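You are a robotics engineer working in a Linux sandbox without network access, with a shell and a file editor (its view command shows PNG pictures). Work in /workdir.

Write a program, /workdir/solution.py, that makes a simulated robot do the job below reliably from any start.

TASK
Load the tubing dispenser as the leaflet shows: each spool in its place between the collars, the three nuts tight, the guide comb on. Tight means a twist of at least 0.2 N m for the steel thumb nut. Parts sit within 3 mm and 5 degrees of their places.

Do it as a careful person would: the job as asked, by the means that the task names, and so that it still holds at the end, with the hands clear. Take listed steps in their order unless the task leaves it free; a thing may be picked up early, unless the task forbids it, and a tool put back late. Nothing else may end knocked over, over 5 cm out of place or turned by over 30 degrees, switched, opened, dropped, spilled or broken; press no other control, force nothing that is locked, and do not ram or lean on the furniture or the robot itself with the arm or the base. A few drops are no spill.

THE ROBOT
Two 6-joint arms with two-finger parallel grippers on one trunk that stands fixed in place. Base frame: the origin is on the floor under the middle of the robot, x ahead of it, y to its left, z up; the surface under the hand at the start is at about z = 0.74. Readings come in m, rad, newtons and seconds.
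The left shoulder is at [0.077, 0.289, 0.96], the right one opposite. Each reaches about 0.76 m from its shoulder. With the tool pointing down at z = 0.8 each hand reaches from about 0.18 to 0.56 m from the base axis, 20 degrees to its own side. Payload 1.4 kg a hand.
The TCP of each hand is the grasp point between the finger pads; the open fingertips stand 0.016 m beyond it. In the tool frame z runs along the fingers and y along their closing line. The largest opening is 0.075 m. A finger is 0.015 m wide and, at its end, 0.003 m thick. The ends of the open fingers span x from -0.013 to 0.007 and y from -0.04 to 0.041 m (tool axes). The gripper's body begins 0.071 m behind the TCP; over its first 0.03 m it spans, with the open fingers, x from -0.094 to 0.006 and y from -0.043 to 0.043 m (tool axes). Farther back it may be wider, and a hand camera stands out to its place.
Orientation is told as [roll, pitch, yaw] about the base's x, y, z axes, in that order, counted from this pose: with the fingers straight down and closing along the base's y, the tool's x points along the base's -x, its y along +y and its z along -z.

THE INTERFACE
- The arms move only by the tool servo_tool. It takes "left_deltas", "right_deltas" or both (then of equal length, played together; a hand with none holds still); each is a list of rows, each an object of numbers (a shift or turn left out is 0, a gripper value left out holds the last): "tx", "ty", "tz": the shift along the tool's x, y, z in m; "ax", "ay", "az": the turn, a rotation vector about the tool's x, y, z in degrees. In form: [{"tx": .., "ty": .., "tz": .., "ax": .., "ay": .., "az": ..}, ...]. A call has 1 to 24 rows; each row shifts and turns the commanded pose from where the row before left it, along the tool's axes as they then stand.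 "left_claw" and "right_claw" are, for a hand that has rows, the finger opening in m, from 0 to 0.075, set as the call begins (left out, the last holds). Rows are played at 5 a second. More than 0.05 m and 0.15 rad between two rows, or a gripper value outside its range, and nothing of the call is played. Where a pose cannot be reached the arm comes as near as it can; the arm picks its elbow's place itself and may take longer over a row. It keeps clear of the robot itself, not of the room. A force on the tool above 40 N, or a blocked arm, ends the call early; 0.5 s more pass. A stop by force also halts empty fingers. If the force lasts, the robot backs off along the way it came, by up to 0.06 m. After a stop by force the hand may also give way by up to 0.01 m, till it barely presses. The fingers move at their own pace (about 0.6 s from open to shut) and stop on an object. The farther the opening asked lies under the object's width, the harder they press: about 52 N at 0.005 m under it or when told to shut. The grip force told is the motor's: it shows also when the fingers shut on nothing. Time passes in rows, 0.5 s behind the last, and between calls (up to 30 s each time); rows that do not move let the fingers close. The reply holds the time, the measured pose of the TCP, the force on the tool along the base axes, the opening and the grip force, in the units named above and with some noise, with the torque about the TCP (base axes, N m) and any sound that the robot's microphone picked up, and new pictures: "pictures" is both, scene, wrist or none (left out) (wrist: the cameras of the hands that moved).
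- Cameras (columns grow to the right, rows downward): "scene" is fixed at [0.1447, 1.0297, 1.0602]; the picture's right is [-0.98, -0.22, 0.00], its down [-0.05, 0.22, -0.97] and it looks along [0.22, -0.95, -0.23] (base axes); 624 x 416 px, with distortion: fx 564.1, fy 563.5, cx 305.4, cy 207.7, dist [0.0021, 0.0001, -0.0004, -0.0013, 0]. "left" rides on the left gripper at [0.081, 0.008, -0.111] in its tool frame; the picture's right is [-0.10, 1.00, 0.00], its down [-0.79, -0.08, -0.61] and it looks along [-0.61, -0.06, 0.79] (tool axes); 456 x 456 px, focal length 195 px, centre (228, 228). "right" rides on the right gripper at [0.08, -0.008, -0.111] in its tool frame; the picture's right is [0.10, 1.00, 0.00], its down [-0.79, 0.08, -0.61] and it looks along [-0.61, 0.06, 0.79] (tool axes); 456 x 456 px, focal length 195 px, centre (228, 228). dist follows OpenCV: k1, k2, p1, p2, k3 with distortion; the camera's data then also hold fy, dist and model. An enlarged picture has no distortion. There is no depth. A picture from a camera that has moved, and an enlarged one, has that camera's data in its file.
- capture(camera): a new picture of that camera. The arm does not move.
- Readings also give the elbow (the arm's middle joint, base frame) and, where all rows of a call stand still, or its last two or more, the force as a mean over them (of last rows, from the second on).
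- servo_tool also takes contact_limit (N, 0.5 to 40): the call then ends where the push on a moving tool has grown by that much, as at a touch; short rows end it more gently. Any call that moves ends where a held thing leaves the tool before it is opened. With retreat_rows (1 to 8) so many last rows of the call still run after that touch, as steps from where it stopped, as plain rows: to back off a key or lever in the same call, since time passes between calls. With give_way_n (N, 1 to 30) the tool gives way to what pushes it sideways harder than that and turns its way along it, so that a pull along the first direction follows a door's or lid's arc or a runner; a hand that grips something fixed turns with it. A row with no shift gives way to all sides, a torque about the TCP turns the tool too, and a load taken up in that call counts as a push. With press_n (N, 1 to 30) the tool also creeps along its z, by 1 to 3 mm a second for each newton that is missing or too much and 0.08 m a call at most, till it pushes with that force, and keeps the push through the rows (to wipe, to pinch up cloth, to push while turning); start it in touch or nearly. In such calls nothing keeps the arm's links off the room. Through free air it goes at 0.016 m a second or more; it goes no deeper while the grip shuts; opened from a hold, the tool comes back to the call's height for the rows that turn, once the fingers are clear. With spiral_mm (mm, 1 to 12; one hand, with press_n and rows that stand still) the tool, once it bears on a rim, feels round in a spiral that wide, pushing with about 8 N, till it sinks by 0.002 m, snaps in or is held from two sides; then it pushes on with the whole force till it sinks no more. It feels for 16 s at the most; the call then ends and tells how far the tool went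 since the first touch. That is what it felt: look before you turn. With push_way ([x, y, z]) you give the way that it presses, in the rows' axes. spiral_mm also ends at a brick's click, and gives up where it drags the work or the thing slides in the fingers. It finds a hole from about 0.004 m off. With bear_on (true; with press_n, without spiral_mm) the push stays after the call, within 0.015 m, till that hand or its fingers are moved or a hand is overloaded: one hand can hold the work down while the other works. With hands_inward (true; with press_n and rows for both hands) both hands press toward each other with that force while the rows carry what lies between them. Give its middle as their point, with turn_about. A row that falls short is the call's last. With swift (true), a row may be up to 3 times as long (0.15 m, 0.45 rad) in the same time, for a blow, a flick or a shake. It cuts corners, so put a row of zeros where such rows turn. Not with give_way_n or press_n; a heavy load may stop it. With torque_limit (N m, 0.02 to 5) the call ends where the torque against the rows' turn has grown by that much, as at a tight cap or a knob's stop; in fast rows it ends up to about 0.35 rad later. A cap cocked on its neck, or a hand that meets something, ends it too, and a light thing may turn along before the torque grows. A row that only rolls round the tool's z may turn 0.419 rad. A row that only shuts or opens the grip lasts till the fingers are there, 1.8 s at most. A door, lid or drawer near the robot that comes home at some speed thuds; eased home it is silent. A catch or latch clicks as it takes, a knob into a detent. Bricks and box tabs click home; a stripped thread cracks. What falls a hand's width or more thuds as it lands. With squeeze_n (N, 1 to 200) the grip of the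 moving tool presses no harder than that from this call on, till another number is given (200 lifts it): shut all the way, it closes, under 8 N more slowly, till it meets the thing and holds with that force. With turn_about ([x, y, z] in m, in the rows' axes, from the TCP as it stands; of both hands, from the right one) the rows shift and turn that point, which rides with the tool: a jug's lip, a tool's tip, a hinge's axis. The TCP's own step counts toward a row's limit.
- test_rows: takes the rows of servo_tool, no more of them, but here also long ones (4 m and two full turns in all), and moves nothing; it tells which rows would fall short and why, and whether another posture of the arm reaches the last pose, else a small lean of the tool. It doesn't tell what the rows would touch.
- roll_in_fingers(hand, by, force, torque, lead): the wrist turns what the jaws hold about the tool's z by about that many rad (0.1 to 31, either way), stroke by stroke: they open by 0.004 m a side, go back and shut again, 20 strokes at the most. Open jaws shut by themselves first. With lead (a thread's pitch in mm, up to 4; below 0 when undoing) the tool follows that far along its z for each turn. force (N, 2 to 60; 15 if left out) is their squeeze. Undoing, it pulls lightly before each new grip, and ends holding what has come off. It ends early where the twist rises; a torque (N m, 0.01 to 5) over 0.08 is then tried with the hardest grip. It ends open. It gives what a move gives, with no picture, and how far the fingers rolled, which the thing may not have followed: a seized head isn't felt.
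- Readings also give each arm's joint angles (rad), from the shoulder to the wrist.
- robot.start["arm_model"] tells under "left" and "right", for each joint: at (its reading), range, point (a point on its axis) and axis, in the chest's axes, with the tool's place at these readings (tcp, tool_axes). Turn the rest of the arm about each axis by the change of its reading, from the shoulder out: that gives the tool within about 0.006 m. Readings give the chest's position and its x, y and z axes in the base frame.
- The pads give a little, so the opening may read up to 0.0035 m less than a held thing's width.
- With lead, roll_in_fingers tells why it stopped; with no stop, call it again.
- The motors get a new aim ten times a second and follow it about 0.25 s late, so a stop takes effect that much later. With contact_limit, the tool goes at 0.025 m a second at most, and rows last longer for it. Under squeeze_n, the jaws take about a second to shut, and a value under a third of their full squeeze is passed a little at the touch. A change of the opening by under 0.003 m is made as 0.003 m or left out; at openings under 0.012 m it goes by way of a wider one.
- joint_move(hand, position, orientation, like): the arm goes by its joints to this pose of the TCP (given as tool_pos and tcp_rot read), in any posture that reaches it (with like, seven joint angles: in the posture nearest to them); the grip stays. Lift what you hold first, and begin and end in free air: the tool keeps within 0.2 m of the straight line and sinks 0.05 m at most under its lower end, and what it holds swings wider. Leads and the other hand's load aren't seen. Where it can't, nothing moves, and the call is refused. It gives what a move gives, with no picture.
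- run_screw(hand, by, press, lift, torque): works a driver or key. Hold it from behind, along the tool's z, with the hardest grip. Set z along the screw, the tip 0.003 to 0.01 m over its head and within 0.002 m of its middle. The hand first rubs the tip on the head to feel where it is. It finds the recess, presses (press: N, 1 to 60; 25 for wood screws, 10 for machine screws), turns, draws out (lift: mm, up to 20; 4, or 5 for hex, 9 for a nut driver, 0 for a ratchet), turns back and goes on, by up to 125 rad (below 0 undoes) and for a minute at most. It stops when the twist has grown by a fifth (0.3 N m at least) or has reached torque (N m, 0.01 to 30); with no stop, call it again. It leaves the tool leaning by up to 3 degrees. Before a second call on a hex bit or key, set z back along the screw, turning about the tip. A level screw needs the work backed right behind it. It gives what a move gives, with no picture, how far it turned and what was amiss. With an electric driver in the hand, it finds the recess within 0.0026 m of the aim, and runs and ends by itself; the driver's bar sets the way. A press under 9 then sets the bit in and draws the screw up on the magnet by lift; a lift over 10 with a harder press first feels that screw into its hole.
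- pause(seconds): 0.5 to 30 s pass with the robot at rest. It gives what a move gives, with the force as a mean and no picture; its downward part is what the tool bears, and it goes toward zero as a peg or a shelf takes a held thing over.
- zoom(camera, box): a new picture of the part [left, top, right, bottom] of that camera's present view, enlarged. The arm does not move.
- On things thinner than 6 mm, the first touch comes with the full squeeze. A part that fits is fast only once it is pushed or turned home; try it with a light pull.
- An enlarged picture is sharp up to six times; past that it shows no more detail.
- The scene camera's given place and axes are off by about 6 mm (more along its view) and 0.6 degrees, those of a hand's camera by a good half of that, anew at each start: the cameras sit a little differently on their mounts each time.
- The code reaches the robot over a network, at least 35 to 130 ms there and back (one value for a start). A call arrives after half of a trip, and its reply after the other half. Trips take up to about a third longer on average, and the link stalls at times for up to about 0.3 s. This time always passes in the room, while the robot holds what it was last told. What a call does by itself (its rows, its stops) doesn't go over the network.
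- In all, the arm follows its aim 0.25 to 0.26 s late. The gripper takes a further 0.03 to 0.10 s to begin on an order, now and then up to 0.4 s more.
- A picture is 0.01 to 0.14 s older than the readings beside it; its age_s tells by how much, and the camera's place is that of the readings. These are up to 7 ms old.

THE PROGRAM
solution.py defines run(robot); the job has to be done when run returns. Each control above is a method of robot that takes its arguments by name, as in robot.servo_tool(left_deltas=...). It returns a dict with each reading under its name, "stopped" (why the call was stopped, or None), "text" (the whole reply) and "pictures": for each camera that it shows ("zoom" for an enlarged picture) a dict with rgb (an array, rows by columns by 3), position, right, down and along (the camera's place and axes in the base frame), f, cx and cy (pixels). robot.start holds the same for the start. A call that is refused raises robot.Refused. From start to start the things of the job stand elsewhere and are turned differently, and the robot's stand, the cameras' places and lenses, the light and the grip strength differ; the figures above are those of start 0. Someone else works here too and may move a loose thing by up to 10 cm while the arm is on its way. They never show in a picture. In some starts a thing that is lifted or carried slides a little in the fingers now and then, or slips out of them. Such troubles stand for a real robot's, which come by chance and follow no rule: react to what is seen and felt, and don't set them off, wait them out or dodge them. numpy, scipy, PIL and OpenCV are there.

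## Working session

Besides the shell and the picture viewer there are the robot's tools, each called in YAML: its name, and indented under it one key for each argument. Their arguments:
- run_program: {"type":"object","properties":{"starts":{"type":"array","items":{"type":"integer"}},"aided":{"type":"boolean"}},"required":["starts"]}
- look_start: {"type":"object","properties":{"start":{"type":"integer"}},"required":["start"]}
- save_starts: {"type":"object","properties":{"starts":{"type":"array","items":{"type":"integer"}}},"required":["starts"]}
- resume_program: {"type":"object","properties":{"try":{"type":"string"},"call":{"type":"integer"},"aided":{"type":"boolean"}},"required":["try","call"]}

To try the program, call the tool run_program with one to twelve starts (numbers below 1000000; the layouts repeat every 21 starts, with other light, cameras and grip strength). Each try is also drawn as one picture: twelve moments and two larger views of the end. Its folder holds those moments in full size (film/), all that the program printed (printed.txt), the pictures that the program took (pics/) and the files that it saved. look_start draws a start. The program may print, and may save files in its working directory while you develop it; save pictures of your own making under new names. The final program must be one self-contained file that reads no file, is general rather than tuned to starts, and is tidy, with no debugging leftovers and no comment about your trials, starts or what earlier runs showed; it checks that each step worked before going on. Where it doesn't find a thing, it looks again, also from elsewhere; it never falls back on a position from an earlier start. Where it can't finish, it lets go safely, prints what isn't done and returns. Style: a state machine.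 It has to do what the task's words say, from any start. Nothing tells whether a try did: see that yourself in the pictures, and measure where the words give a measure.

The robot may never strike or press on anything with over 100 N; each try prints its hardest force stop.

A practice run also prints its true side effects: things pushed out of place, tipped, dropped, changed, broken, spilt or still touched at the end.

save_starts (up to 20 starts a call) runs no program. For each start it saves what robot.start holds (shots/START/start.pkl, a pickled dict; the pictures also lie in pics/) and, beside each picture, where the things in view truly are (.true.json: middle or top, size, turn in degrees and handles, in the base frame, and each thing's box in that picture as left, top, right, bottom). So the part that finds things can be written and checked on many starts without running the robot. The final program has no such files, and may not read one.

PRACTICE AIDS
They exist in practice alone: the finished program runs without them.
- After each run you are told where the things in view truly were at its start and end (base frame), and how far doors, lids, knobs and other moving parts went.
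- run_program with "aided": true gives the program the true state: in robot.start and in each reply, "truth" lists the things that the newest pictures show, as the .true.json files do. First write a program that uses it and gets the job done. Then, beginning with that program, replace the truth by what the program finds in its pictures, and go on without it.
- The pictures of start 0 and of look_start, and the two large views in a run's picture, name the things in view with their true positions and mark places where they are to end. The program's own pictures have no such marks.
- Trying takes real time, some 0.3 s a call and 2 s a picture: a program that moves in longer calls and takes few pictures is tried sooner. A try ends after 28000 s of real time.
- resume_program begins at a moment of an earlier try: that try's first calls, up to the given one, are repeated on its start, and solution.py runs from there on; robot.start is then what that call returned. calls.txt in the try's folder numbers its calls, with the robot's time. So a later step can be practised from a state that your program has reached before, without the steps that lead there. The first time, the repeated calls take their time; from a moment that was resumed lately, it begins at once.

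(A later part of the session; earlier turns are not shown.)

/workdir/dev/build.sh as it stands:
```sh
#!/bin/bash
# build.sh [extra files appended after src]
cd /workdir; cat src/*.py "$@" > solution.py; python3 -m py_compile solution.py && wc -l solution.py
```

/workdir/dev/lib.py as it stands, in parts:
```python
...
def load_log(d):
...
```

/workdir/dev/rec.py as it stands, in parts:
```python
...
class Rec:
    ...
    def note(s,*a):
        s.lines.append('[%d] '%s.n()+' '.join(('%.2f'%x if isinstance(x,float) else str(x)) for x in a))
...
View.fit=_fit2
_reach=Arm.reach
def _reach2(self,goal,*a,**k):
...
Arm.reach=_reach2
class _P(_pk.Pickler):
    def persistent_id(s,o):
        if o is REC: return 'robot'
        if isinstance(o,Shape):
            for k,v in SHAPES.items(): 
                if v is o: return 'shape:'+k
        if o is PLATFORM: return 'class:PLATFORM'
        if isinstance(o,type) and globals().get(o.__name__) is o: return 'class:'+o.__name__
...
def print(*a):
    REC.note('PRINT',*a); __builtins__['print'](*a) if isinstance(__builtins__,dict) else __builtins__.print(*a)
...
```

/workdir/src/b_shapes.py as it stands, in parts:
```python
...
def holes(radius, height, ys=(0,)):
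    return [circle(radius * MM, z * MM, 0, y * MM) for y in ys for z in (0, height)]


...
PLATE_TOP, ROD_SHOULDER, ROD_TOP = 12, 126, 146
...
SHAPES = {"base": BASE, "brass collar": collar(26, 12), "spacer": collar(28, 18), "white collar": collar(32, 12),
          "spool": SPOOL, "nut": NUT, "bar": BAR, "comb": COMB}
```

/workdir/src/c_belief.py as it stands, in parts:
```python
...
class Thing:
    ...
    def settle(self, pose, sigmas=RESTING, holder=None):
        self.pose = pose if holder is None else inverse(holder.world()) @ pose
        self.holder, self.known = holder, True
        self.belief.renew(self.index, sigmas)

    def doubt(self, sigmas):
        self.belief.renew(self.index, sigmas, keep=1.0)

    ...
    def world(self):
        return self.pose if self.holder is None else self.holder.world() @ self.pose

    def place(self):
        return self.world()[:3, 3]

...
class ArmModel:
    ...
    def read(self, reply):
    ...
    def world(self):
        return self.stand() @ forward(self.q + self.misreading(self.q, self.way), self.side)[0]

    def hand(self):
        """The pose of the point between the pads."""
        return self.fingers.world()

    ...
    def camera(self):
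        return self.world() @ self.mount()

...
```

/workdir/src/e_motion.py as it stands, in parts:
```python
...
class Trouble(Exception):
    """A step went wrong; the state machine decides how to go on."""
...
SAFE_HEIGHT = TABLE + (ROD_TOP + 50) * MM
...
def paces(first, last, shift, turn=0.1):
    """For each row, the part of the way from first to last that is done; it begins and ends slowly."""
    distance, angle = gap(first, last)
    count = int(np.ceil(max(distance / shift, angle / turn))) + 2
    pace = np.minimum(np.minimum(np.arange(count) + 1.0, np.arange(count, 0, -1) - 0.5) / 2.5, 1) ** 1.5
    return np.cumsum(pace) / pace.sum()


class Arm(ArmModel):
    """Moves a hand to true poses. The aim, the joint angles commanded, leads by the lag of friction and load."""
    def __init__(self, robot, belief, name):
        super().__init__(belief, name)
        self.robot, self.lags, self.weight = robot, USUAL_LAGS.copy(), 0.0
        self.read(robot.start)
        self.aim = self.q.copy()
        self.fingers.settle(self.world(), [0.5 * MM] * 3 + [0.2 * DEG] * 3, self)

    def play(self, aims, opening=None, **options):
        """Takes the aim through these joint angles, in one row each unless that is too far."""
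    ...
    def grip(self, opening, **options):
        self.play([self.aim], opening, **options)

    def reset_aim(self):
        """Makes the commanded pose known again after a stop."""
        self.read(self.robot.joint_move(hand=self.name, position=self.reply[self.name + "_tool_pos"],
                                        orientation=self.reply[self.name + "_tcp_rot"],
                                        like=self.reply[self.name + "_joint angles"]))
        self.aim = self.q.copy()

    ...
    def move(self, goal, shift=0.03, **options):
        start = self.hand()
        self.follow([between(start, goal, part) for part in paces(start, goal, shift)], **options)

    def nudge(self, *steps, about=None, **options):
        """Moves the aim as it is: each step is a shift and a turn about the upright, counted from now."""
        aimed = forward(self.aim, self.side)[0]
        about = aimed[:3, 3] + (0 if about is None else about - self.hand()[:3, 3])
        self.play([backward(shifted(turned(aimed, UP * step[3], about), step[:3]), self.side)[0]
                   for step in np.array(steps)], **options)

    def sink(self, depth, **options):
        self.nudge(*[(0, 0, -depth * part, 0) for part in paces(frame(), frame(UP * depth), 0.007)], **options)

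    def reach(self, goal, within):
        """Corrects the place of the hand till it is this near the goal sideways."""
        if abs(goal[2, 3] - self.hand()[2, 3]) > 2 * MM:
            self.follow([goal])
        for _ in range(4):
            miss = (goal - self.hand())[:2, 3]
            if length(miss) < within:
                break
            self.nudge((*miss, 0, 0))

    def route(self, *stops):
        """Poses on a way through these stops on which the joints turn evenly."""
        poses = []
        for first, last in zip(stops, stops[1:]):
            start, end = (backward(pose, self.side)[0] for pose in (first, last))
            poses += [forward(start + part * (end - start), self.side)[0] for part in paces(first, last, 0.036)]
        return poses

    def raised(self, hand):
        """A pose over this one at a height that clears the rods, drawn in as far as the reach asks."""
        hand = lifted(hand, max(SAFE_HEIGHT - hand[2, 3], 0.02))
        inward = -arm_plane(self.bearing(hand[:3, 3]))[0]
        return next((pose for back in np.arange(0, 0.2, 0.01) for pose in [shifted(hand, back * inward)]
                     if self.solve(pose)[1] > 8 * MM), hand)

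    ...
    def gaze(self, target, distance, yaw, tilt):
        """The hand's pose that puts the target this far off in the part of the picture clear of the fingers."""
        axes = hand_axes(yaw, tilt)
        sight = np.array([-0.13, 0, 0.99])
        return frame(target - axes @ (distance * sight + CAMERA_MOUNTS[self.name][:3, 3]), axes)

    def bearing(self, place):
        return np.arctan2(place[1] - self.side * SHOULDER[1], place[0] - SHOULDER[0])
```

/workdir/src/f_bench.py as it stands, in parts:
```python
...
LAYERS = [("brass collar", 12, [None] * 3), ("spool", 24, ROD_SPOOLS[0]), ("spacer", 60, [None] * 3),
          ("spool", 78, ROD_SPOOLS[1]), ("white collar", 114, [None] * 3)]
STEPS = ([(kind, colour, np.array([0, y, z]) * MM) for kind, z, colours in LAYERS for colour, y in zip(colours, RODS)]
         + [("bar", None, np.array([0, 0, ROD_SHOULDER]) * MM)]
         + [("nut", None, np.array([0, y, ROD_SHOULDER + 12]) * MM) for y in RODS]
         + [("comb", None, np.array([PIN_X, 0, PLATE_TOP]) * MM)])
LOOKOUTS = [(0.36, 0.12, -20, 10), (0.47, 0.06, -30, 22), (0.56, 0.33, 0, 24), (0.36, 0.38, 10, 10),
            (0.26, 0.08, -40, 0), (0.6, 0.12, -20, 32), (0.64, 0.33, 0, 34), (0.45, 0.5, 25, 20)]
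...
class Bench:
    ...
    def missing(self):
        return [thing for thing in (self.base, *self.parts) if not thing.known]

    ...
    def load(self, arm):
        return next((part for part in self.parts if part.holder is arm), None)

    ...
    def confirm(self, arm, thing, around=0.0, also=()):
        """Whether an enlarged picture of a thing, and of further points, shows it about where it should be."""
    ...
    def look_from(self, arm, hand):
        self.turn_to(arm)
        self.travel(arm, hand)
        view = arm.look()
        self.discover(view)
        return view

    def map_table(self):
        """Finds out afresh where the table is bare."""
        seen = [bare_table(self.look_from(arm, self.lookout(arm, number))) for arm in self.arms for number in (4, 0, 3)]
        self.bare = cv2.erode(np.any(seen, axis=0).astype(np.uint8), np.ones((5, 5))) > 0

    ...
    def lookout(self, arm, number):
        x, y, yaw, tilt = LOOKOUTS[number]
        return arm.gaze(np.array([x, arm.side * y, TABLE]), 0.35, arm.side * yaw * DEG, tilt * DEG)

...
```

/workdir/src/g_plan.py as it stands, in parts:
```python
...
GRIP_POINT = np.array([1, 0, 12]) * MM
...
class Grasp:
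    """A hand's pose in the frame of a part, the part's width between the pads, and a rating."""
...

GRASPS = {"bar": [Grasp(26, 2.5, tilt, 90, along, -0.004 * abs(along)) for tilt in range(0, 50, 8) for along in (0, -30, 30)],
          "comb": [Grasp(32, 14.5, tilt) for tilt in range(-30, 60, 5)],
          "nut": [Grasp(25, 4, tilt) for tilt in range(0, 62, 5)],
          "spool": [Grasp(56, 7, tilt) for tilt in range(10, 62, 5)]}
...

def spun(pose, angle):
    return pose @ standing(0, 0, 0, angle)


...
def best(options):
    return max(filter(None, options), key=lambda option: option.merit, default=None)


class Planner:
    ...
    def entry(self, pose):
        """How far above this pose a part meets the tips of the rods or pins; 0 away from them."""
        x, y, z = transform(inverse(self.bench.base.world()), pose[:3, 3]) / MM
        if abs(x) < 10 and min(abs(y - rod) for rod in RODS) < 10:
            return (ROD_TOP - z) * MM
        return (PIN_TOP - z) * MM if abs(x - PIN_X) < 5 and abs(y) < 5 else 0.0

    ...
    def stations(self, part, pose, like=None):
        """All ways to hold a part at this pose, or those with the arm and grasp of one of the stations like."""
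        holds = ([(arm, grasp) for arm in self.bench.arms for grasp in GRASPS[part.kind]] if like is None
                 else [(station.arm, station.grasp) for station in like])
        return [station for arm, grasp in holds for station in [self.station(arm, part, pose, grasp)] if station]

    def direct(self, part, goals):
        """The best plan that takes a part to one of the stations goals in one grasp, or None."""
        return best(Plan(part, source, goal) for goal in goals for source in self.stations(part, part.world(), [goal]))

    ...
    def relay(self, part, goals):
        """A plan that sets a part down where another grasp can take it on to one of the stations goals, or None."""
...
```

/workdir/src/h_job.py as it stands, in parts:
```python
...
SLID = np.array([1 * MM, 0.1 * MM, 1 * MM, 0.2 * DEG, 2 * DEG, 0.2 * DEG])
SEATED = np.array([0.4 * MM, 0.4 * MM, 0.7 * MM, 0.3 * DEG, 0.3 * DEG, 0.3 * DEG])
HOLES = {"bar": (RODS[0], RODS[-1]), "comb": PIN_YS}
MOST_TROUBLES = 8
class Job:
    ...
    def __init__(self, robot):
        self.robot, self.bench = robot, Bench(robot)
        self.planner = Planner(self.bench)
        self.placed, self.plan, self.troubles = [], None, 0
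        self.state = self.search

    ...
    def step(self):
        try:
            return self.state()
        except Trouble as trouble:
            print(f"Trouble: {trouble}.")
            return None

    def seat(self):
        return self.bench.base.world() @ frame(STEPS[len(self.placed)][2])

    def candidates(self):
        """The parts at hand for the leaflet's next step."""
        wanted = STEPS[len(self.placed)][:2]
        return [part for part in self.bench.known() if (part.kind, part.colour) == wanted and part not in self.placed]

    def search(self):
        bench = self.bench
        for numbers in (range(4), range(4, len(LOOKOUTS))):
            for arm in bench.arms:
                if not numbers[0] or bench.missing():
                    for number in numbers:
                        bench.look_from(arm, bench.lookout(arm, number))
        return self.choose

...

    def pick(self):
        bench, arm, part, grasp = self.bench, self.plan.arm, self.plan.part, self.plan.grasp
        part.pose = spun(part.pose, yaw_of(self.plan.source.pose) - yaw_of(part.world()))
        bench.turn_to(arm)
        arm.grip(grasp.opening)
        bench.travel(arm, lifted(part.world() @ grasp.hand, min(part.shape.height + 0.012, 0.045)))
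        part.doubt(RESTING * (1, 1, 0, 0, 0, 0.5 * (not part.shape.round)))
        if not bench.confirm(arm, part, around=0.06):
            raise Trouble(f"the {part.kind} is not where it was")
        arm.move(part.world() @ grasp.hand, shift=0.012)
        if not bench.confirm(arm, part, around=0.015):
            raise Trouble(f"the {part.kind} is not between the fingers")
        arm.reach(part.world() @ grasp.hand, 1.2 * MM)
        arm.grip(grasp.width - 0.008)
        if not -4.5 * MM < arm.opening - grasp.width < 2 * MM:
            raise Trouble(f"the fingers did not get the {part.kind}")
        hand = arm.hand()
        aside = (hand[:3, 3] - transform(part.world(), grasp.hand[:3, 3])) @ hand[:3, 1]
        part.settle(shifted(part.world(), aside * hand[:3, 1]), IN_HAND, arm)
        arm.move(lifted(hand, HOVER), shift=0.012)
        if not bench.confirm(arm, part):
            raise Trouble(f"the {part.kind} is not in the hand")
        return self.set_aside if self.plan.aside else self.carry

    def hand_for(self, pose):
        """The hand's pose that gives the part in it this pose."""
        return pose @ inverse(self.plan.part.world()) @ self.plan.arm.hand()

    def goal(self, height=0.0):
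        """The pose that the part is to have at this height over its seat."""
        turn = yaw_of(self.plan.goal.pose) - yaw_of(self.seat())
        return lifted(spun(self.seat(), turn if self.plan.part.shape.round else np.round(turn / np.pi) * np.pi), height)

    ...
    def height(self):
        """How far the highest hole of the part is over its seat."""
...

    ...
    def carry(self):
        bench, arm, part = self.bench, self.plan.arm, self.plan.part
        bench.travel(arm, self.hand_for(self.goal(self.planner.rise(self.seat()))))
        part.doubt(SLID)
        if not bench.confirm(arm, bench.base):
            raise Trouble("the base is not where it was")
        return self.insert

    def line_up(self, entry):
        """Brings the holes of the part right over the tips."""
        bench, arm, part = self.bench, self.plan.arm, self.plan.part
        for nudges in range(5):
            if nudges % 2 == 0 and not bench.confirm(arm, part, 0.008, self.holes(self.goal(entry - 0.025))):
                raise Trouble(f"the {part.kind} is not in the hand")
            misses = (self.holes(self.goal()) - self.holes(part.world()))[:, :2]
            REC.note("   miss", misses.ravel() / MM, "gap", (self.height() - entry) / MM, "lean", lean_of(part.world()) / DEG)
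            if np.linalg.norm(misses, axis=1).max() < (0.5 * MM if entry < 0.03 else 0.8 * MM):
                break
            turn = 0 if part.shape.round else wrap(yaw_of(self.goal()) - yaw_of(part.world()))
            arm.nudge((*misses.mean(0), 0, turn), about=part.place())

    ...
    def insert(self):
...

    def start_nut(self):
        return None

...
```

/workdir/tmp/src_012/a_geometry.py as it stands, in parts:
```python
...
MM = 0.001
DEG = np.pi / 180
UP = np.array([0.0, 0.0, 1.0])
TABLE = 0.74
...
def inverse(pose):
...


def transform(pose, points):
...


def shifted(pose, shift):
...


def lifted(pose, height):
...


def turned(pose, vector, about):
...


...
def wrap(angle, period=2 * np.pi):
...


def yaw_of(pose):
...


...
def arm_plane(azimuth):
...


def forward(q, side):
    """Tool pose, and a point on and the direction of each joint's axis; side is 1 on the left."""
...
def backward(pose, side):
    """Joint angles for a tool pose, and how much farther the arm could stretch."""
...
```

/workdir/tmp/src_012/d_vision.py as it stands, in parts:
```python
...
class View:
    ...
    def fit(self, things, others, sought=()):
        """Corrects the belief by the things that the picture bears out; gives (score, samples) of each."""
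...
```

View /workdir/tmp/a.png

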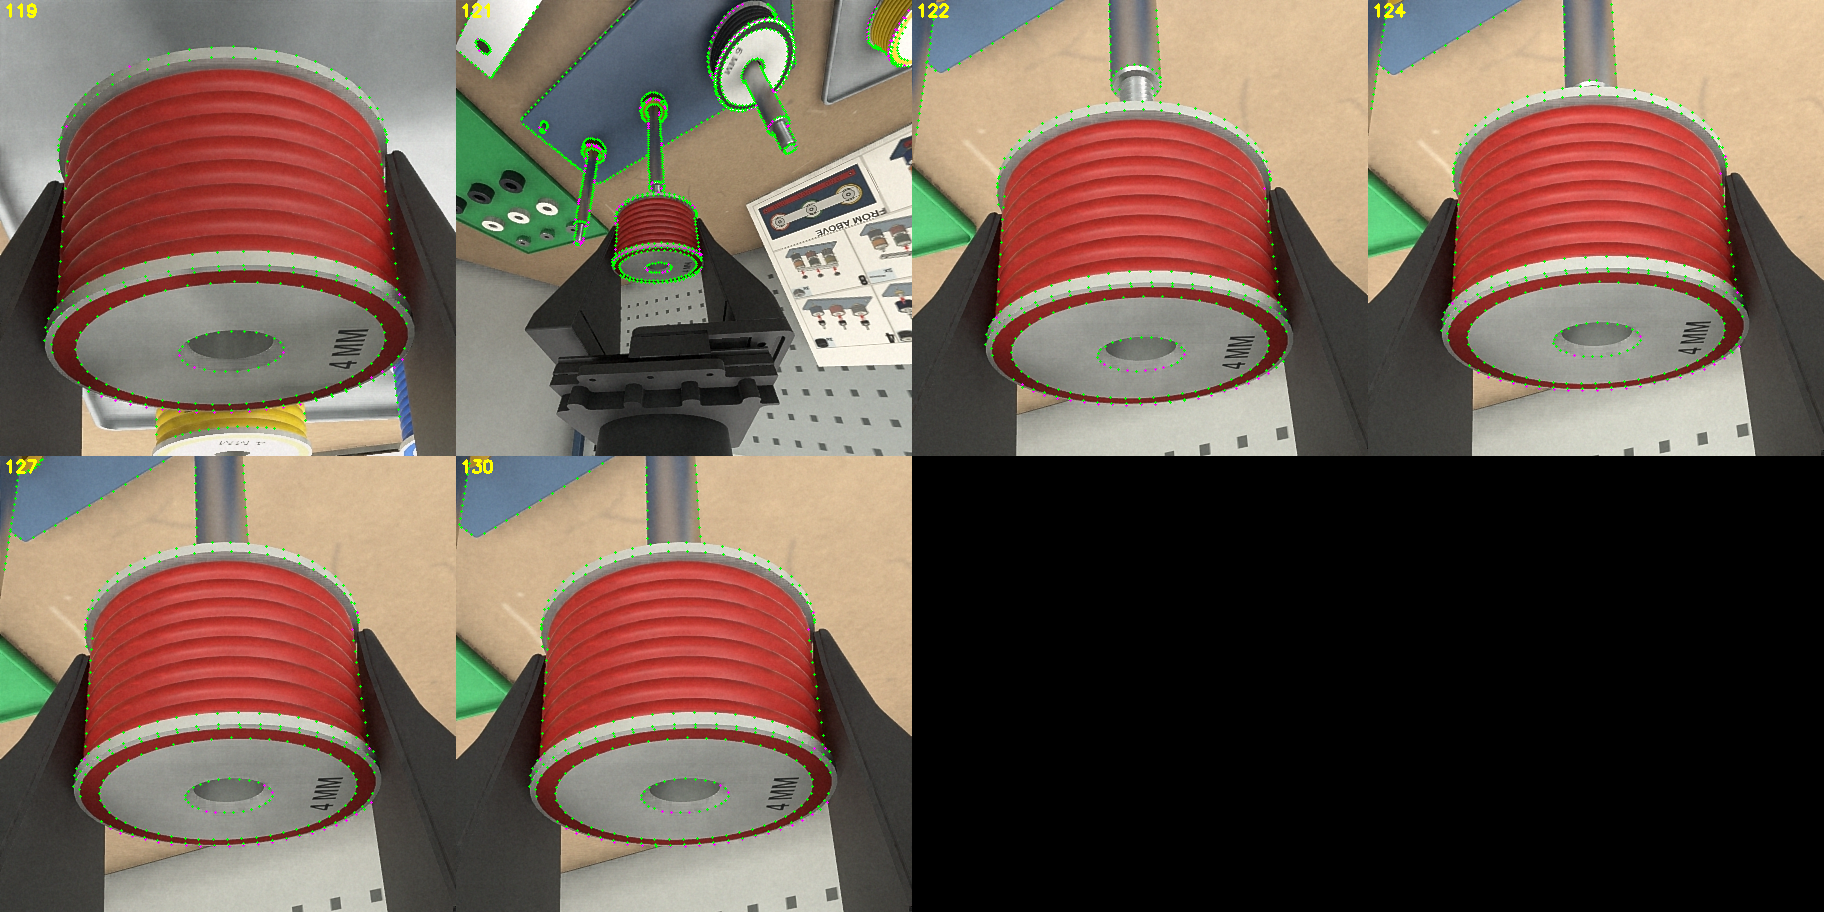

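```bash
cd /workdir; cat > dev/res.py <<'E'
# res.py RUN [call] : writes dev/r.py with the checkpoint at or before call
import sys,pickle,base64
C=pickle.load(open('/workdir/runs/'+sys.argv[1]+'/chk.pkl','rb'))
if len(sys.argv)<3: print({k:v[:2] for k,v in C.items()}); sys.exit()
k=max(c for c in C if c<=int(sys.argv[2])); print(k,C[k][:2])
open('/workdir/dev/r.py','w').write('RESUME=(%d,%r)\n'%(k,base64.b64encode(C[k][2]).decode()))
E
python3 dev/res.py 014_start13 119
cat > dev/x.py <<'E'
def HOOK(job):
    job.carry(); job.state=None
    arm,part,b=job.plan.arm,job.plan.part,job.bench; entry=job.planner.entry(job.seat()); sh=entry-0.020
    b.confirm(arm, part, 0.008, job.holes(job.goal(entry - 0.025)))
    arm.move(job.hand_for(job.goal(entry+0.004)),shift=0.006)
    rs=np.random.default_rng(1)
    def st(): return np.array([*(part.place()-job.goal()[:3,3])[:2],job.height()-sh])/MM
    for k in range(36):
        a=rs.uniform(0,6.28); r=(0,1,2)[k%3]*MM; off=np.array([r*np.cos(a),r*np.sin(a),0])
        arm.move(job.hand_for(job.goal(sh+0.015)),shift=0.008,free=False)
        arm.move(job.hand_for(shifted(job.goal(sh+0.003),off)),shift=0.005,free=False)
        if k%6==0: part.doubt(SLID*0.5); b.confirm(arm,part,0.03)
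        s0=st(); mode=k//3%3
        if mode==0: arm.sink(job.height()-sh+0.005)
        else:
            rows=np.arange(1,23); R=(3.5,5.5)[mode-1]*MM; sz=R*np.minimum(rows/18,1); d=job.height()-sh
            arm.nudge(*np.stack([sz*np.cos(0.8*rows),sz*np.sin(0.8*rows),-(d+0.001)*np.minimum(rows/6,1),0*rows],1),(0,0,-d-0.002,0),(0,0,-d-0.005,0))
        REC.note('T mode',mode,'off',off[:2]/MM,'before',s0,'after',st(),arm.reply[arm.name+'_force'])
E
dev/build.sh dev/rec.py dev/x.py dev/r.py
```

```text
119 ('carry', 4)
1555 solution.py
```

resume_program:
  try: "014_start13"
  call: 119

```text
start 13: the program ran to its end; ended at 169 s after 1 calls; force stops 0; side effects: td spool red is still touched; picture: runs/015_start13/film.png
truly, at the start (base frame, m): brass foot collar middle [0.398, -0.138, 0.75], turned -103.0 degrees; brass foot collar middle [0.384, -0.198, 0.75], turned -103.0 degrees; brass foot collar middle [0.371, -0.259, 0.75], turned -103.0 degrees; black tubing spool middle [0.463, 0.379, 0.762], turned -25.0 degrees; red tubing spool middle [0.368, 0.299, 0.762], turned 175.0 degrees; blue tubing spool middle [0.551, 0.372, 0.762], turned 15.0 degrees; black spacer middle [0.459, -0.151, 0.753], turned -103.0 degrees; black spacer middle [0.445, -0.212, 0.753], turned -103.0 degrees; black spacer middle [0.431, -0.272, 0.753], turned -103.0 degrees; yellow tubing spool middle [0.543, 0.284, 0.762], turned -105.0 degrees; green tubing spool middle [0.376, 0.387, 0.762], turned -65.0 degrees; orange tubing spool middle [0.456, 0.292, 0.762], turned -145.0 degrees; white brake collar middle [0.519, -0.165, 0.75], turned -103.0 degrees; white brake collar middle [0.505, -0.226, 0.75], turned -103.0 degrees; white brake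 collar middle [0.492, -0.286, 0.75], turned -103.0 degrees; top bar middle [0.372, 0.067, 0.746], turned -88.0 degrees
truly, at the end (base frame, m): brass foot collar middle [0.49, 0.158, 0.758], turned -69.0 degrees; brass foot collar middle [0.49, -0.018, 0.758], turned -79.0 degrees; brass foot collar middle [0.49, 0.07, 0.758], turned -71.0 degrees; black tubing spool middle [0.49, 0.159, 0.782], turned -54.0 degrees; red tubing spool middle [0.489, 0.07, 0.918], turned 146.0 degrees; blue tubing spool middle [0.551, 0.372, 0.762], turned 15.0 degrees; black spacer middle [0.464, -0.153, 0.753], turned -102.0 degrees; black spacer middle [0.45, -0.213, 0.753], turned -103.0 degrees; black spacer middle [0.437, -0.273, 0.753], turned -102.0 degrees; yellow tubing spool middle [0.543, 0.284, 0.762], turned -105.0 degrees; green tubing spool middle [0.376, 0.387, 0.762], turned -65.0 degrees; orange tubing spool middle [0.456, 0.292, 0.762], turned -145.0 degrees; white brake collar middle [0.524, -0.166, 0.75], turned -102.0 degrees; white brake collar middle [0.511, -0.227, 0.75], turned -102.0 degrees; white brake collar middle [0.497, -0.287, 0.75], turned -103.0 degrees; top bar middle [0.372, 0.067, 0.746], turned -88.0 degrees
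Traceback (most recent call last):
  File "solution.py", line 1527, in run
    if HOOK: HOOK(job)
             ~~~~^^^^^
  File "solution.py", line 1538, in HOOK
    job.carry(); job.state=None
    ~~~~~~~~~^^
  File "solution.py", line 1390, in carry
    if not bench.confirm(arm, bench.base):
           ~~~~~~~~~~~~~^^^^^^^^^^^^^^^^^
  File "solution.py", line 1035, in confirm
    view = arm.look(np.vstack([points + around * offset for offset in (*np.eye(3)[:2], *-np.eye(3)[:2])]))
  File "solution.py", line 966, in look
    whole = self.robot.start["pictures"][self.name]
            ~~~~~~~~~~~~~~~~~~~~~~~~~~~~^^^^^^^^^^^
KeyError: 'left'

placed 4 calls 120 real 3 s
```

```bash
cd /workdir; python3 - <<'E'
p='/workdir/src/e_motion.py'; s=open(p).read()
s=s.replace("""        self.aim = self.q.copy()
        self.fingers.settle(""","""        self.aim = self.q.copy()
        picture = robot.start["pictures"][name]
        self.lens = picture["f"], np.array([picture["cx"], picture["cy"]]), len(picture["rgb"])
        self.fingers.settle(""")
s=s.replace("""        whole = self.robot.start["pictures"][self.name]
        local = transform(inverse(self.camera()), points)
        size = len(whole["rgb"])
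        pixels = ((whole["cx"], whole["cy"]) + whole["f"] * local[:, :2] / local[:, 2:].clip(0.02)).clip(0, size)
""","""        focal, centre, size = self.lens
        local = transform(inverse(self.camera()), points)
        pixels = (centre + focal * local[:, :2] / local[:, 2:].clip(0.02)).clip(0, size)
""")
open(p,'w').write(s)
import sys; sys.path.insert(0,'/workdir/dev')
from lib import *
log,_=load_log('/workdir/runs/014_start13'); P=log[0][2]['pictures']
L={k:(float(P[k]['f']),(float(P[k]['cx']),float(P[k]['cy'])),456) for k in ('left','right')}; print(L)
s=open('/workdir/dev/x.py').read().replace("def HOOK(job):\n","def HOOK(job):\n    for a in job.bench.arms: a.lens=%r[a.name]\n"%L); open('/workdir/dev/x.py','w').write(s)
E
dev/build.sh dev/rec.py dev/x.py dev/r.py
```

```text
{'left': (195.4, (228.0, 228.0), 456), 'right': (195.4, (228.0, 228.0), 456)}
1557 solution.py
```

resume_program:
  try: "014_start13"
  call: 119

```text
start 13: the program ran to its end; ended at 432 s after 118 calls; force stops 0; side effects: td spool red is still touched; picture: runs/016_start13/film.png
truly, at the start (base frame, m): brass foot collar middle [0.398, -0.138, 0.75], turned -103.0 degrees; brass foot collar middle [0.384, -0.198, 0.75], turned -103.0 degrees; brass foot collar middle [0.371, -0.259, 0.75], turned -103.0 degrees; black tubing spool middle [0.463, 0.379, 0.762], turned -25.0 degrees; red tubing spool middle [0.368, 0.299, 0.762], turned 175.0 degrees; blue tubing spool middle [0.551, 0.372, 0.762], turned 15.0 degrees; black spacer middle [0.459, -0.151, 0.753], turned -103.0 degrees; black spacer middle [0.445, -0.212, 0.753], turned -103.0 degrees; black spacer middle [0.431, -0.272, 0.753], turned -103.0 degrees; yellow tubing spool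 middle [0.543, 0.284, 0.762], turned -105.0 degrees; green tubing spool middle [0.376, 0.387, 0.762], turned -65.0 degrees; orange tubing spool middle [0.456, 0.292, 0.762], turned -145.0 degrees; white brake collar middle [0.519, -0.165, 0.75], turned -103.0 degrees; white brake collar middle [0.505, -0.226, 0.75], turned -103.0 degrees; white brake collar middle [0.492, -0.286, 0.75], turned -103.0 degrees; top bar middle [0.372, 0.067, 0.746], turned -88.0 degrees
truly, at the end (base frame, m): brass foot collar middle [0.49, 0.158, 0.758], turned -69.0 degrees; brass foot collar middle [0.49, -0.018, 0.758], turned -79.0 degrees; brass foot collar middle [0.49, 0.07, 0.758], turned -71.0 degrees; black tubing spool middle [0.49, 0.159, 0.782], turned -54.0 degrees; red tubing spool middle [0.49, 0.07, 0.876], turned 141.0 degrees; blue tubing spool middle [0.551, 0.372, 0.762], turned 15.0 degrees; black spacer middle [0.464, -0.153, 0.753], turned -102.0 degrees; black spacer middle [0.45, -0.213, 0.753], turned -103.0 degrees; black spacer middle [0.437, -0.273, 0.753], turned -102.0 degrees; yellow tubing spool middle [0.543, 0.284, 0.762], turned -105.0 degrees; green tubing spool middle [0.376, 0.387, 0.762], turned -65.0 degrees; orange tubing spool middle [0.456, 0.292, 0.762], turned -145.0 degrees; white brake collar middle [0.524, -0.166, 0.75], turned -102.0 degrees; white brake collar middle [0.511, -0.227, 0.75], turned -102.0 degrees; white brake collar middle [0.497, -0.287, 0.75], turned -103.0 degrees; top bar middle [0.372, 0.067, 0.746], turned -88.0 degrees
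placed 4 calls 237 real 206 s
```

```bash
cd /workdir; cat runs/016_start13/notes.txt
```

```text
[121]    fit base 0.82/452 | space 0.21/24 space 0.23/140 white 0.27/147 nut 0.27/47
[122]    fit spool 0.87/267 | 
[126]    fit spool 0.85/267 | nut 0.06/36
[127] T mode 0 off [-0. -0.] before [-0.1 -0.4  2.3] after [-0.7  0.  -5.4] [0.0, -0.4, -0.2]
[130] T mode 0 off [ 1.  -0.3] before [ 1.1 -0.3  2.4] after [ 0.5  0.1 -4.6] [0.2, -0.7, 0.7]
[133] T mode 0 off [1.2 1.6] before [1.2 1.4 3.9] after [ 1.9  1.  -0.4] [2.0, -1.8, 1.8]
[136] T mode 1 off [ 0. -0.] before [-0.6  0.4  2.7] after [-0.   0.1 -9.5] [1.2, 0.1, 0.6]
[139] T mode 1 off [-0.4  0.9] before [0.  1.1 3.7] after [ 1.1  0.9 -0.3] [0.8, -0.7, -0.2]
[142] T mode 1 off [-1.8  0.9] before [-1.7  1.2  1.4] after [-0.9  0.2 -0.2] [1.7, -0.9, -0.2]
[145]    fit spool 0.90/260 | nut 0.13/36
[146] T mode 2 off [ 0. -0.] before [ 1.4 -1.6  1.8] after [ -0.7  -1.3 -10. ] [0.5, -0.3, 0.9]
[149] T mode 2 off [-0.8  0.5] before [0.5 1.2 4.1] after [0.6 0.6 0.6] [1.0, -0.5, -0.6]
[152] T mode 2 off [-1.9 -0.6] before [-2.3 -0.3  1.6] after [-0.9 -0.4 -7.5] [1.0, -0.2, 0.2]
[155] T mode 0 off [0. 0.] before [1.  0.2 4.1] after [ 0.5  0.8 -5.8] [0.2, 0.1, 0.2]
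[158] T mode 0 off [ 0. -1.] before [0.8 0.4 3.4] after [-0.2 -0.  -2.5] [1.3, 0.0, -0.4]
[161] T mode 0 off [-1.9 -0.5] before [-2.5  0.3  0.7] after [-0.7 -0.3 -1. ] [1.6, -1.6, -0.3]
[164]    fit spool 0.87/258 | nut 0.14/40
[165] T mode 1 off [-0.  0.] before [-0.  -0.7  2. ] after [ 0.5 -0.9 -6.6] [1.1, -0.5, 0.7]
[168] T mode 1 off [ 0.2 -1. ] before [ 0.  -0.1  1.5] after [ 0.1 -0.7 -7.5] [1.2, -0.9, 0.7]
[171] T mode 1 off [-0.7  1.9] before [-1.   1.7  1.9] after [1.  2.9 0.6] [0.4, -1.2, 0.8]
[174] T mode 2 off [-0.  0.] before [ 0.1 -0.3  3.7] after [ 0.1  0.2 -9.9] [-1.6, 0.6, 0.7]
[177] T mode 2 off [0.7 0.7] before [1.1 1.9 4. ] after [1.9 0.2 3.3] [0.3, -0.5, 0.8]
[180] T mode 2 off [-1.6  1.1] before [-2.5  1.3  1.3] after [-0.2  0.9 -6.7] [1.6, -0.1, 0.5]
[183]    fit spool 0.87/258 | nut 0.12/38
[184] T mode 0 off [0. 0.] before [ 0.3 -0.3  4.6] after [ 0.5 -0.1 -1.8] [1.0, -1.0, -0.2]
[187] T mode 0 off [-0.1  1. ] before [1.1 0.8 6.3] after [ 1.2  0.4 -1. ] [2.9, -2.8, 1.6]
[190] T mode 0 off [-0. -2.] before [-0.6 -1.1 -0.3] after [-0.1 -0.7 -3.8] [0.1, -0.3, -0.5]
[193] T mode 1 off [-0.  0.] before [-0.3  0.6  3. ] after [2.1 0.5 2.1] [0.5, -1.0, -0.2]
[196] T mode 1 off [-1.   0.1] before [-0.8  1.   3.7] after [-0.2  0.1 -9.3] [-0.4, -1.2, 0.2]
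[199] T mode 1 off [ 2.  -0.2] before [0.8 0.8 2.4] after [ 0.4 -0.6 -8.2] [-1.8, 1.6, 0.3]
[202]    fit spool 0.87/255 | nut 0.12/36
[203] T mode 2 off [ 0. -0.] before [-0.8  0.5  3.2] after [ 1.5 -0.3  4.1] [1.3, -0.1, 0.5]
[206] T mode 2 off [-0.2 -1. ] before [-0.   0.2  3.6] after [-0.3 -0.4 -9.6] [0.7, 0.2, 1.1]
[209] T mode 2 off [-1.9 -0.5] before [-1.5  1.4  4. ] after [-1.1 -0.5  2.8] [1.4, -1.1, 0.8]
[212] T mode 0 off [-0.  0.] before [-0.8  0.2  3.3] after [-0.5  0.4 -3.4] [-0.1, 0.0, 0.6]
[215] T mode 0 off [0.5 0.8] before [-0.6  1.   5.6] after [ 0.5  0.4 -6.4] [0.8, 0.0, 0.2]
[218] T mode 0 off [ 2.  -0.4] before [ 0.5 -0.5  2.8] after [ 0.7 -0.4 -1.2] [0.4, 0.7, 2.5]
[221]    fit spool 0.86/254 | nut 0.14/36
[222] T mode 1 off [-0. -0.] before [-0.7  0.5  4.9] after [ 1.2 -1.1  2.3] [0.9, -0.4, -0.9]
[225] T mode 1 off [0.7 0.7] before [-0.1  2.5  1.7] after [ 0.7  0.7 -5.2] [0.4, 0.2, 1.1]
[228] T mode 1 off [-1.4 -1.4] before [-2.3 -0.2  3. ] after [-0.3  0.4 -8.8] [0.5, -0.3, 0.2]
[231] T mode 2 off [ 0. -0.] before [-0.3  1.3  4.1] after [1.1 0.4 2.2] [1.7, -1.0, -0.1]
[234] T mode 2 off [-0.8 -0.7] before [-1.3  0.1  2.2] after [-0.6 -0.5 -7.2] [1.1, -0.8, 0.1]
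[237] T mode 2 off [ 1.7 -1. ] before [ 0.8 -0.3  1.1] after [-0.2 -0.7 -8. ] [1.3, 0.3, -0.1]
```

```bash
cd /workdir; python3 - <<'E'
p='/workdir/src/e_motion.py'; s=open(p).read()
a=s.index("    def nudge("); b=s.index("    def route(")
s=s[:a]+'''    def sink(self, depth, **options):
        """Lowers the aim as it is, so that each joint goes on against the same friction."""
        aimed = forward(self.aim, self.side)[0]
        self.play([backward(lifted(aimed, -depth * part), self.side)[0]
                   for part in paces(aimed, lifted(aimed, depth), 0.007)], **options)

    def land(self, goal, points, within):
        """Comes down on goal, and does so again while these points of the hand miss their places sideways."""
        aimed = goal
        for again in (True, True, True, False):
            self.move(aimed, shift=0.01)
            misses = (transform(goal, points) - transform(self.hand(), points)) * (1, 1, 0)
            REC.note("   land", misses[:, :2].ravel() / MM, "high", (self.hand()[2, 3] - goal[2, 3]) / MM)
            if not again or np.linalg.norm(misses, axis=1).max() < within:
                return
            turn = wrap(yaw_of(goal) - yaw_of(self.hand())) * (len(points) > 1)
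            aimed = shifted(turned(aimed, 0.6 * turn * UP, transform(aimed, points).mean(0)), 0.6 * misses.mean(0))
            self.move(lifted(aimed, 0.012), shift=0.012)

'''+s[b:]
open(p,'w').write(s)

p='/workdir/src/g_plan.py'; s=open(p).read()
a=s.index("GRASPS = {"); b=s.index("def spun(")
s=s[:a]+'''GRASPS = {"bar": [Grasp(26, 3.5, tilt, 90, along, -0.004 * abs(along)) for tilt in range(0, 50, 8) for along in (0, -30, 30)],
          "comb": [Grasp(32, 16, tilt) for tilt in range(-30, 60, 5)],
          "nut": [Grasp(25, 5, tilt) for tilt in range(0, 62, 5)]}
GRASPS |= {kind: [Grasp(SHAPES[kind].width / MM, floor, tilt) for tilt in range(10, 62, 5)]
           for kind, floor in (("brass collar", 4), ("spacer", 6), ("white collar", 4), ("spool", 8))}


'''+s[b:]
open(p,'w').write(s)

p='/workdir/src/h_job.py'; s=open(p).read()
s=s.replace('''        arm.move(part.world() @ grasp.hand, shift=0.012)
        if not bench.confirm(arm, part, around=0.015):
            raise Trouble(f"the {part.kind} is not between the fingers")
        arm.reach(part.world() @ grasp.hand, 1.2 * MM)
''','''        arm.move(lifted(part.world() @ grasp.hand, 0.014), shift=0.012)
        if not bench.confirm(arm, part, around=0.015):
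            raise Trouble(f"the {part.kind} is not under the fingers")
        arm.land(part.world() @ grasp.hand, [GRIP_POINT], 2.2 * MM)
''')
a=s.index("    def line_up("); b=s.index("    def start_nut(")
s=s[:a]+'''    def line_up(self, gate):
        """Brings the holes of the part just over the level gate, where they are a close fit."""
        arm, part = self.plan.arm, self.plan.part
        if not self.bench.confirm(arm, part, 0.015, self.holes(self.goal(gate - 0.02))):
            raise Trouble(f"the {part.kind} is not in the hand")
        behind = -0.4 * MM * arm_plane(arm.bearing(part.place()))[0]
        arm.land(self.hand_for(shifted(self.goal(gate + 4 * MM), behind)),
                 transform(inverse(arm.hand()), self.holes(part.world())), 1.3 * MM if part.kind in RINGS else 0.8 * MM)

    def insert(self):
        arm, part, entry = self.plan.arm, self.plan.part, self.planner.entry(self.seat())
        gate = entry - (ROD_TOP - ROD_SHOULDER) * MM * (part.kind in RINGS)
        self.line_up(gate)
        if part.kind == "nut":
            return self.start_nut
        arm.sink(self.height() - gate + 0.011)
        REC.note("   sunk", (self.height() - gate) / MM, (self.holes(self.goal()) - self.holes(part.world()))[:, :2].ravel() / MM, arm.reply[arm.name + "_force"])
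        if self.height() > gate - 5 * MM:
            self.pecks += 1
            if self.pecks > 5:
                raise Trouble(f"the {part.kind} does not go on")
            arm.move(self.hand_for(self.goal(gate + 0.016)), shift=0.01, free=False)
            part.doubt(SLID)
            return self.insert
        arm.move(self.hand_for(self.goal(self.plan.goal.short)), shift=0.012, free=False)
        REC.note("   low", self.plan.goal.short / MM, self.height() / MM, arm.reply[arm.name + "_force"])
        return self.release

'''+s[b:]
s=s.replace("""            raise Trouble("the base is not where it was")
""","""            raise Trouble("the base is not where it was")
        self.pecks = 0
""")
s=s.replace("self.placed, self.plan, self.troubles = [], None, 0","self.placed, self.plan, self.troubles, self.pecks = [], None, 0, 0")
s=s.replace('''HOLES = {''','''RINGS = {kind for kind, _, _ in LAYERS}
HOLES = {''')
open(p,'w').write(s)
p='/workdir/dev/rec.py'; s=open(p).read()
a=s.index("_reach=Arm.reach"); b=s.index("class _P(")
open(p,'w').write(s[:a]+s[b:])
E
echo "" > dev/x.py; dev/build.sh dev/rec.py dev/x.py
```

```text
1518 solution.py
```

run_program:
  starts: [13]
  aided: true

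```text
start 13: the program ran to its end; ended at 36 s after 20 calls; force stops 0; side effects: none; picture: runs/017_start13/film.png
truly, at the start (base frame, m): brass foot collar middle [0.398, -0.138, 0.75], turned -103.0 degrees; brass foot collar middle [0.384, -0.198, 0.75], turned -103.0 degrees; brass foot collar middle [0.371, -0.259, 0.75], turned -103.0 degrees; black tubing spool middle [0.463, 0.379, 0.762], turned -25.0 degrees; red tubing spool middle [0.368, 0.299, 0.762], turned 175.0 degrees; blue tubing spool middle [0.551, 0.372, 0.762], turned 15.0 degrees; black spacer middle [0.459, -0.151, 0.753], turned -103.0 degrees; black spacer middle [0.445, -0.212, 0.753], turned -103.0 degrees; black spacer middle [0.431, -0.272, 0.753], turned -103.0 degrees; yellow tubing spool middle [0.543, 0.284, 0.762], turned -105.0 degrees; green tubing spool middle [0.376, 0.387, 0.762], turned -65.0 degrees; orange tubing spool middle [0.456, 0.292, 0.762], turned -145.0 degrees; white brake collar middle [0.519, -0.165, 0.75], turned -103.0 degrees; white brake collar middle [0.505, -0.226, 0.75], turned -103.0 degrees; white brake collar middle [0.492, -0.286, 0.75], turned -103.0 degrees; top bar middle [0.372, 0.067, 0.746], turned -88.0 degrees
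truly, at the end (base frame, m): brass foot collar middle [0.424, -0.154, 0.75], turned -105.0 degrees; brass foot collar middle [0.384, -0.198, 0.75], turned -103.0 degrees; brass foot collar middle [0.371, -0.259, 0.75], turned -103.0 degrees; black tubing spool middle [0.463, 0.379, 0.762], turned -25.0 degrees; red tubing spool middle [0.368, 0.299, 0.762], turned 175.0 degrees; blue tubing spool middle [0.551, 0.372, 0.762], turned 15.0 degrees; black spacer middle [0.459, -0.151, 0.753], turned -103.0 degrees; black spacer middle [0.445, -0.212, 0.753], turned -103.0 degrees; black spacer middle [0.431, -0.272, 0.753], turned -103.0 degrees; yellow tubing spool middle [0.543, 0.284, 0.762], turned -105.0 degrees; green tubing spool middle [0.376, 0.387, 0.762], turned -65.0 degrees; orange tubing spool middle [0.456, 0.292, 0.762], turned -145.0 degrees; white brake collar middle [0.519, -0.165, 0.75], turned -103.0 degrees; white brake collar middle [0.505, -0.226, 0.75], turned -103.0 degrees; white brake collar middle [0.492, -0.286, 0.75], turned -103.0 degrees; top bar middle [0.372, 0.067, 0.746], turned -88.0 degrees
Trouble: the brass collar is not where it was.
placed 0 calls 20 real 31 s
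```

```bash
cd /workdir; sed -n '/== choose 0/,$p' runs/017_start13/notes.txt | grep -v "== \(choose\|carry\|insert\|release\|check\)" | cut -c1-130
```

```text
[17] == pick 0 brass collar left tilt 30 merit 0.94 
[20]    fit brass collar 0.26/131 | 
[20] PRINT Trouble: the brass collar is not where it was.
```

```bash
cd /workdir; python3 - <<'E'
p='/workdir/src/h_job.py'; s=open(p).read()
s=s.replace("""        except Trouble as trouble:
            print(f"Trouble: {trouble}.")
            return None
""","""        except (Trouble, self.robot.Refused) as trouble:
            print(f"Step {len(self.placed) + 1}: {trouble}.")
            self.troubles += 1
            return self.recover if self.troubles <= MOST_TROUBLES else None
""")
s=s.replace("self.state = self.search","self.state = self.survey")
a=s.index("    def search("); b=s.index("    def pick(")
s=s[:a]+'''    def survey(self):
        """Both arms look over the table, and learn their errors by it."""
        for arm in self.bench.arms:
            for number in range(4):
                self.bench.look_from(arm, self.bench.lookout(arm, number))
        return self.search

    def search(self):
        """Looks for what is missing: round the place where the last part was, then from the lookouts."""
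        bench, outlooks = self.bench, []
        if self.plan is not None:
            arm, place = self.plan.arm, np.array([*self.plan.part.place()[:2], TABLE])
            outlooks = [(arm, arm.raised(arm.gaze(place, 0.27, arm.bearing(place) + turn, 12 * DEG))) for turn in (0, -0.5, 0.5)]
        outlooks += [(arm, bench.lookout(arm, number)) for numbers in (range(4, len(LOOKOUTS)), range(4))
                     for arm in bench.arms for number in numbers]
        for arm, hand in outlooks:
            if bench.missing():
                bench.look_from(arm, hand)
        if not bench.base.known:
            raise Trouble("the base is not to be found")
        return self.carry if any(map(bench.load, bench.arms)) else self.choose

    def recover(self):
        """Frees the hands after a trouble. A part that is neither held nor placed has to be found anew."""
        bench = self.bench
        for arm in bench.arms:
            part = bench.load(arm)
            if part is not None and not self.holds():
                part.settle(part.world())
            if bench.load(arm) is None and arm.opening < self.plan.grasp.opening - 3 * MM and arm is self.plan.arm:
                arm.grip(self.plan.grasp.opening)
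            if arm.hand()[2, 3] < SAFE_HEIGHT - 0.01:
                arm.move(lifted(arm.hand(), 0.035), free=False)
            arm.reset_aim()
        if self.plan and self.plan.part not in self.placed and self.plan.part.holder not in bench.arms:
            self.plan.part.settle(self.plan.part.world())
            self.plan.part.known = False
        return self.search

    def holds(self):
        """Whether the fingers stand at the part's width."""
        return -4.5 * MM < self.plan.arm.opening - self.plan.grasp.width < 2 * MM

    def choose(self):
        if len(self.placed) == len(STEPS):
            return None
        if not self.candidates():
            raise Trouble(f"no {STEPS[len(self.placed)][0]} is to be found")
        goals = self.planner.stations(self.candidates()[0], self.seat())
        self.plan = best(self.planner.direct(part, goals) for part in self.candidates())
        if self.plan is None:
            self.bench.map_table()
            self.plan = best(self.planner.relay(part, goals) for part in self.candidates())
        if self.plan is None:
            raise Trouble("out of reach")
        return self.pick

'''+s[b:]
s=s.replace("        if not -4.5 * MM < arm.opening - grasp.width < 2 * MM:\n","        if not self.holds():\n")
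open(p,'w').write(s)
E
dev/build.sh dev/rec.py dev/x.py
```

```text
1555 solution.py
```

run_program:
  starts: [13]
  aided: true

```text
start 13: the program ran to its end; ended at 886 s after 592 calls; force stops 0; side effects: td spool orange is still touched; picture: runs/018_start13/film.png
truly, at the start (base frame, m): brass foot collar middle [0.398, -0.138, 0.75], turned -103.0 degrees; brass foot collar middle [0.384, -0.198, 0.75], turned -103.0 degrees; brass foot collar middle [0.371, -0.259, 0.75], turned -103.0 degrees; black tubing spool middle [0.463, 0.379, 0.762], turned -25.0 degrees; red tubing spool middle [0.368, 0.299, 0.762], turned 175.0 degrees; blue tubing spool middle [0.551, 0.372, 0.762], turned 15.0 degrees; black spacer middle [0.459, -0.151, 0.753], turned -103.0 degrees; black spacer middle [0.445, -0.212, 0.753], turned -103.0 degrees; black spacer middle [0.431, -0.272, 0.753], turned -103.0 degrees; yellow tubing spool middle [0.543, 0.284, 0.762], turned -105.0 degrees; green tubing spool middle [0.376, 0.387, 0.762], turned -65.0 degrees; orange tubing spool middle [0.456, 0.292, 0.762], turned -145.0 degrees; white brake collar middle [0.519, -0.165, 0.75], turned -103.0 degrees; white brake collar middle [0.505, -0.226, 0.75], turned -103.0 degrees; white brake collar middle [0.492, -0.286, 0.75], turned -103.0 degrees; top bar middle [0.372, 0.067, 0.746], turned -88.0 degrees
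truly, at the end (base frame, m): black tubing spool middle [0.49, 0.158, 0.782], turned -55.0 degrees; red tubing spool middle [0.489, 0.07, 0.782], turned 146.0 degrees; blue tubing spool middle [0.49, -0.018, 0.782], turned -29.0 degrees; black spacer middle [0.489, 0.158, 0.809], turned -73.0 degrees; black spacer middle [0.49, -0.019, 0.809], turned -78.0 degrees; black spacer middle [0.49, 0.07, 0.809], turned -68.0 degrees; yellow tubing spool middle [0.49, 0.157, 0.836], turned -122.0 degrees; green tubing spool middle [0.49, 0.069, 0.836], turned -108.0 degrees; orange tubing spool middle [0.347, 0.367, 0.952], turned -123.0 degrees; white brake collar middle [0.519, -0.165, 0.75], turned -103.0 degrees; white brake collar middle [0.505, -0.226, 0.75], turned -103.0 degrees; white brake collar middle [0.492, -0.286, 0.75], turned -103.0 degrees; top bar middle [0.372, 0.067, 0.746], turned -88.0 degrees; tube guide comb middle [0.294, 0.07, 0.755], turned -103.0 degrees; steel thumb nut middle [0.58, -0.179, 0.751], turned -103.0 degrees; steel thumb nut middle [0.566, -0.239, 0.751], turned -103.0 degrees
Step 12: the base is not where it was.
Step 12: the base is not to be found.
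Step 12: the base is not to be found.
Step 12: the base is not to be found.
Step 12: the base is not to be found.
Step 12: the base is not to be found.
Step 12: the base is not to be found.
Step 12: the base is not to be found.
Step 12: the base is not to be found.
placed 11 calls 592 real 849 s
```

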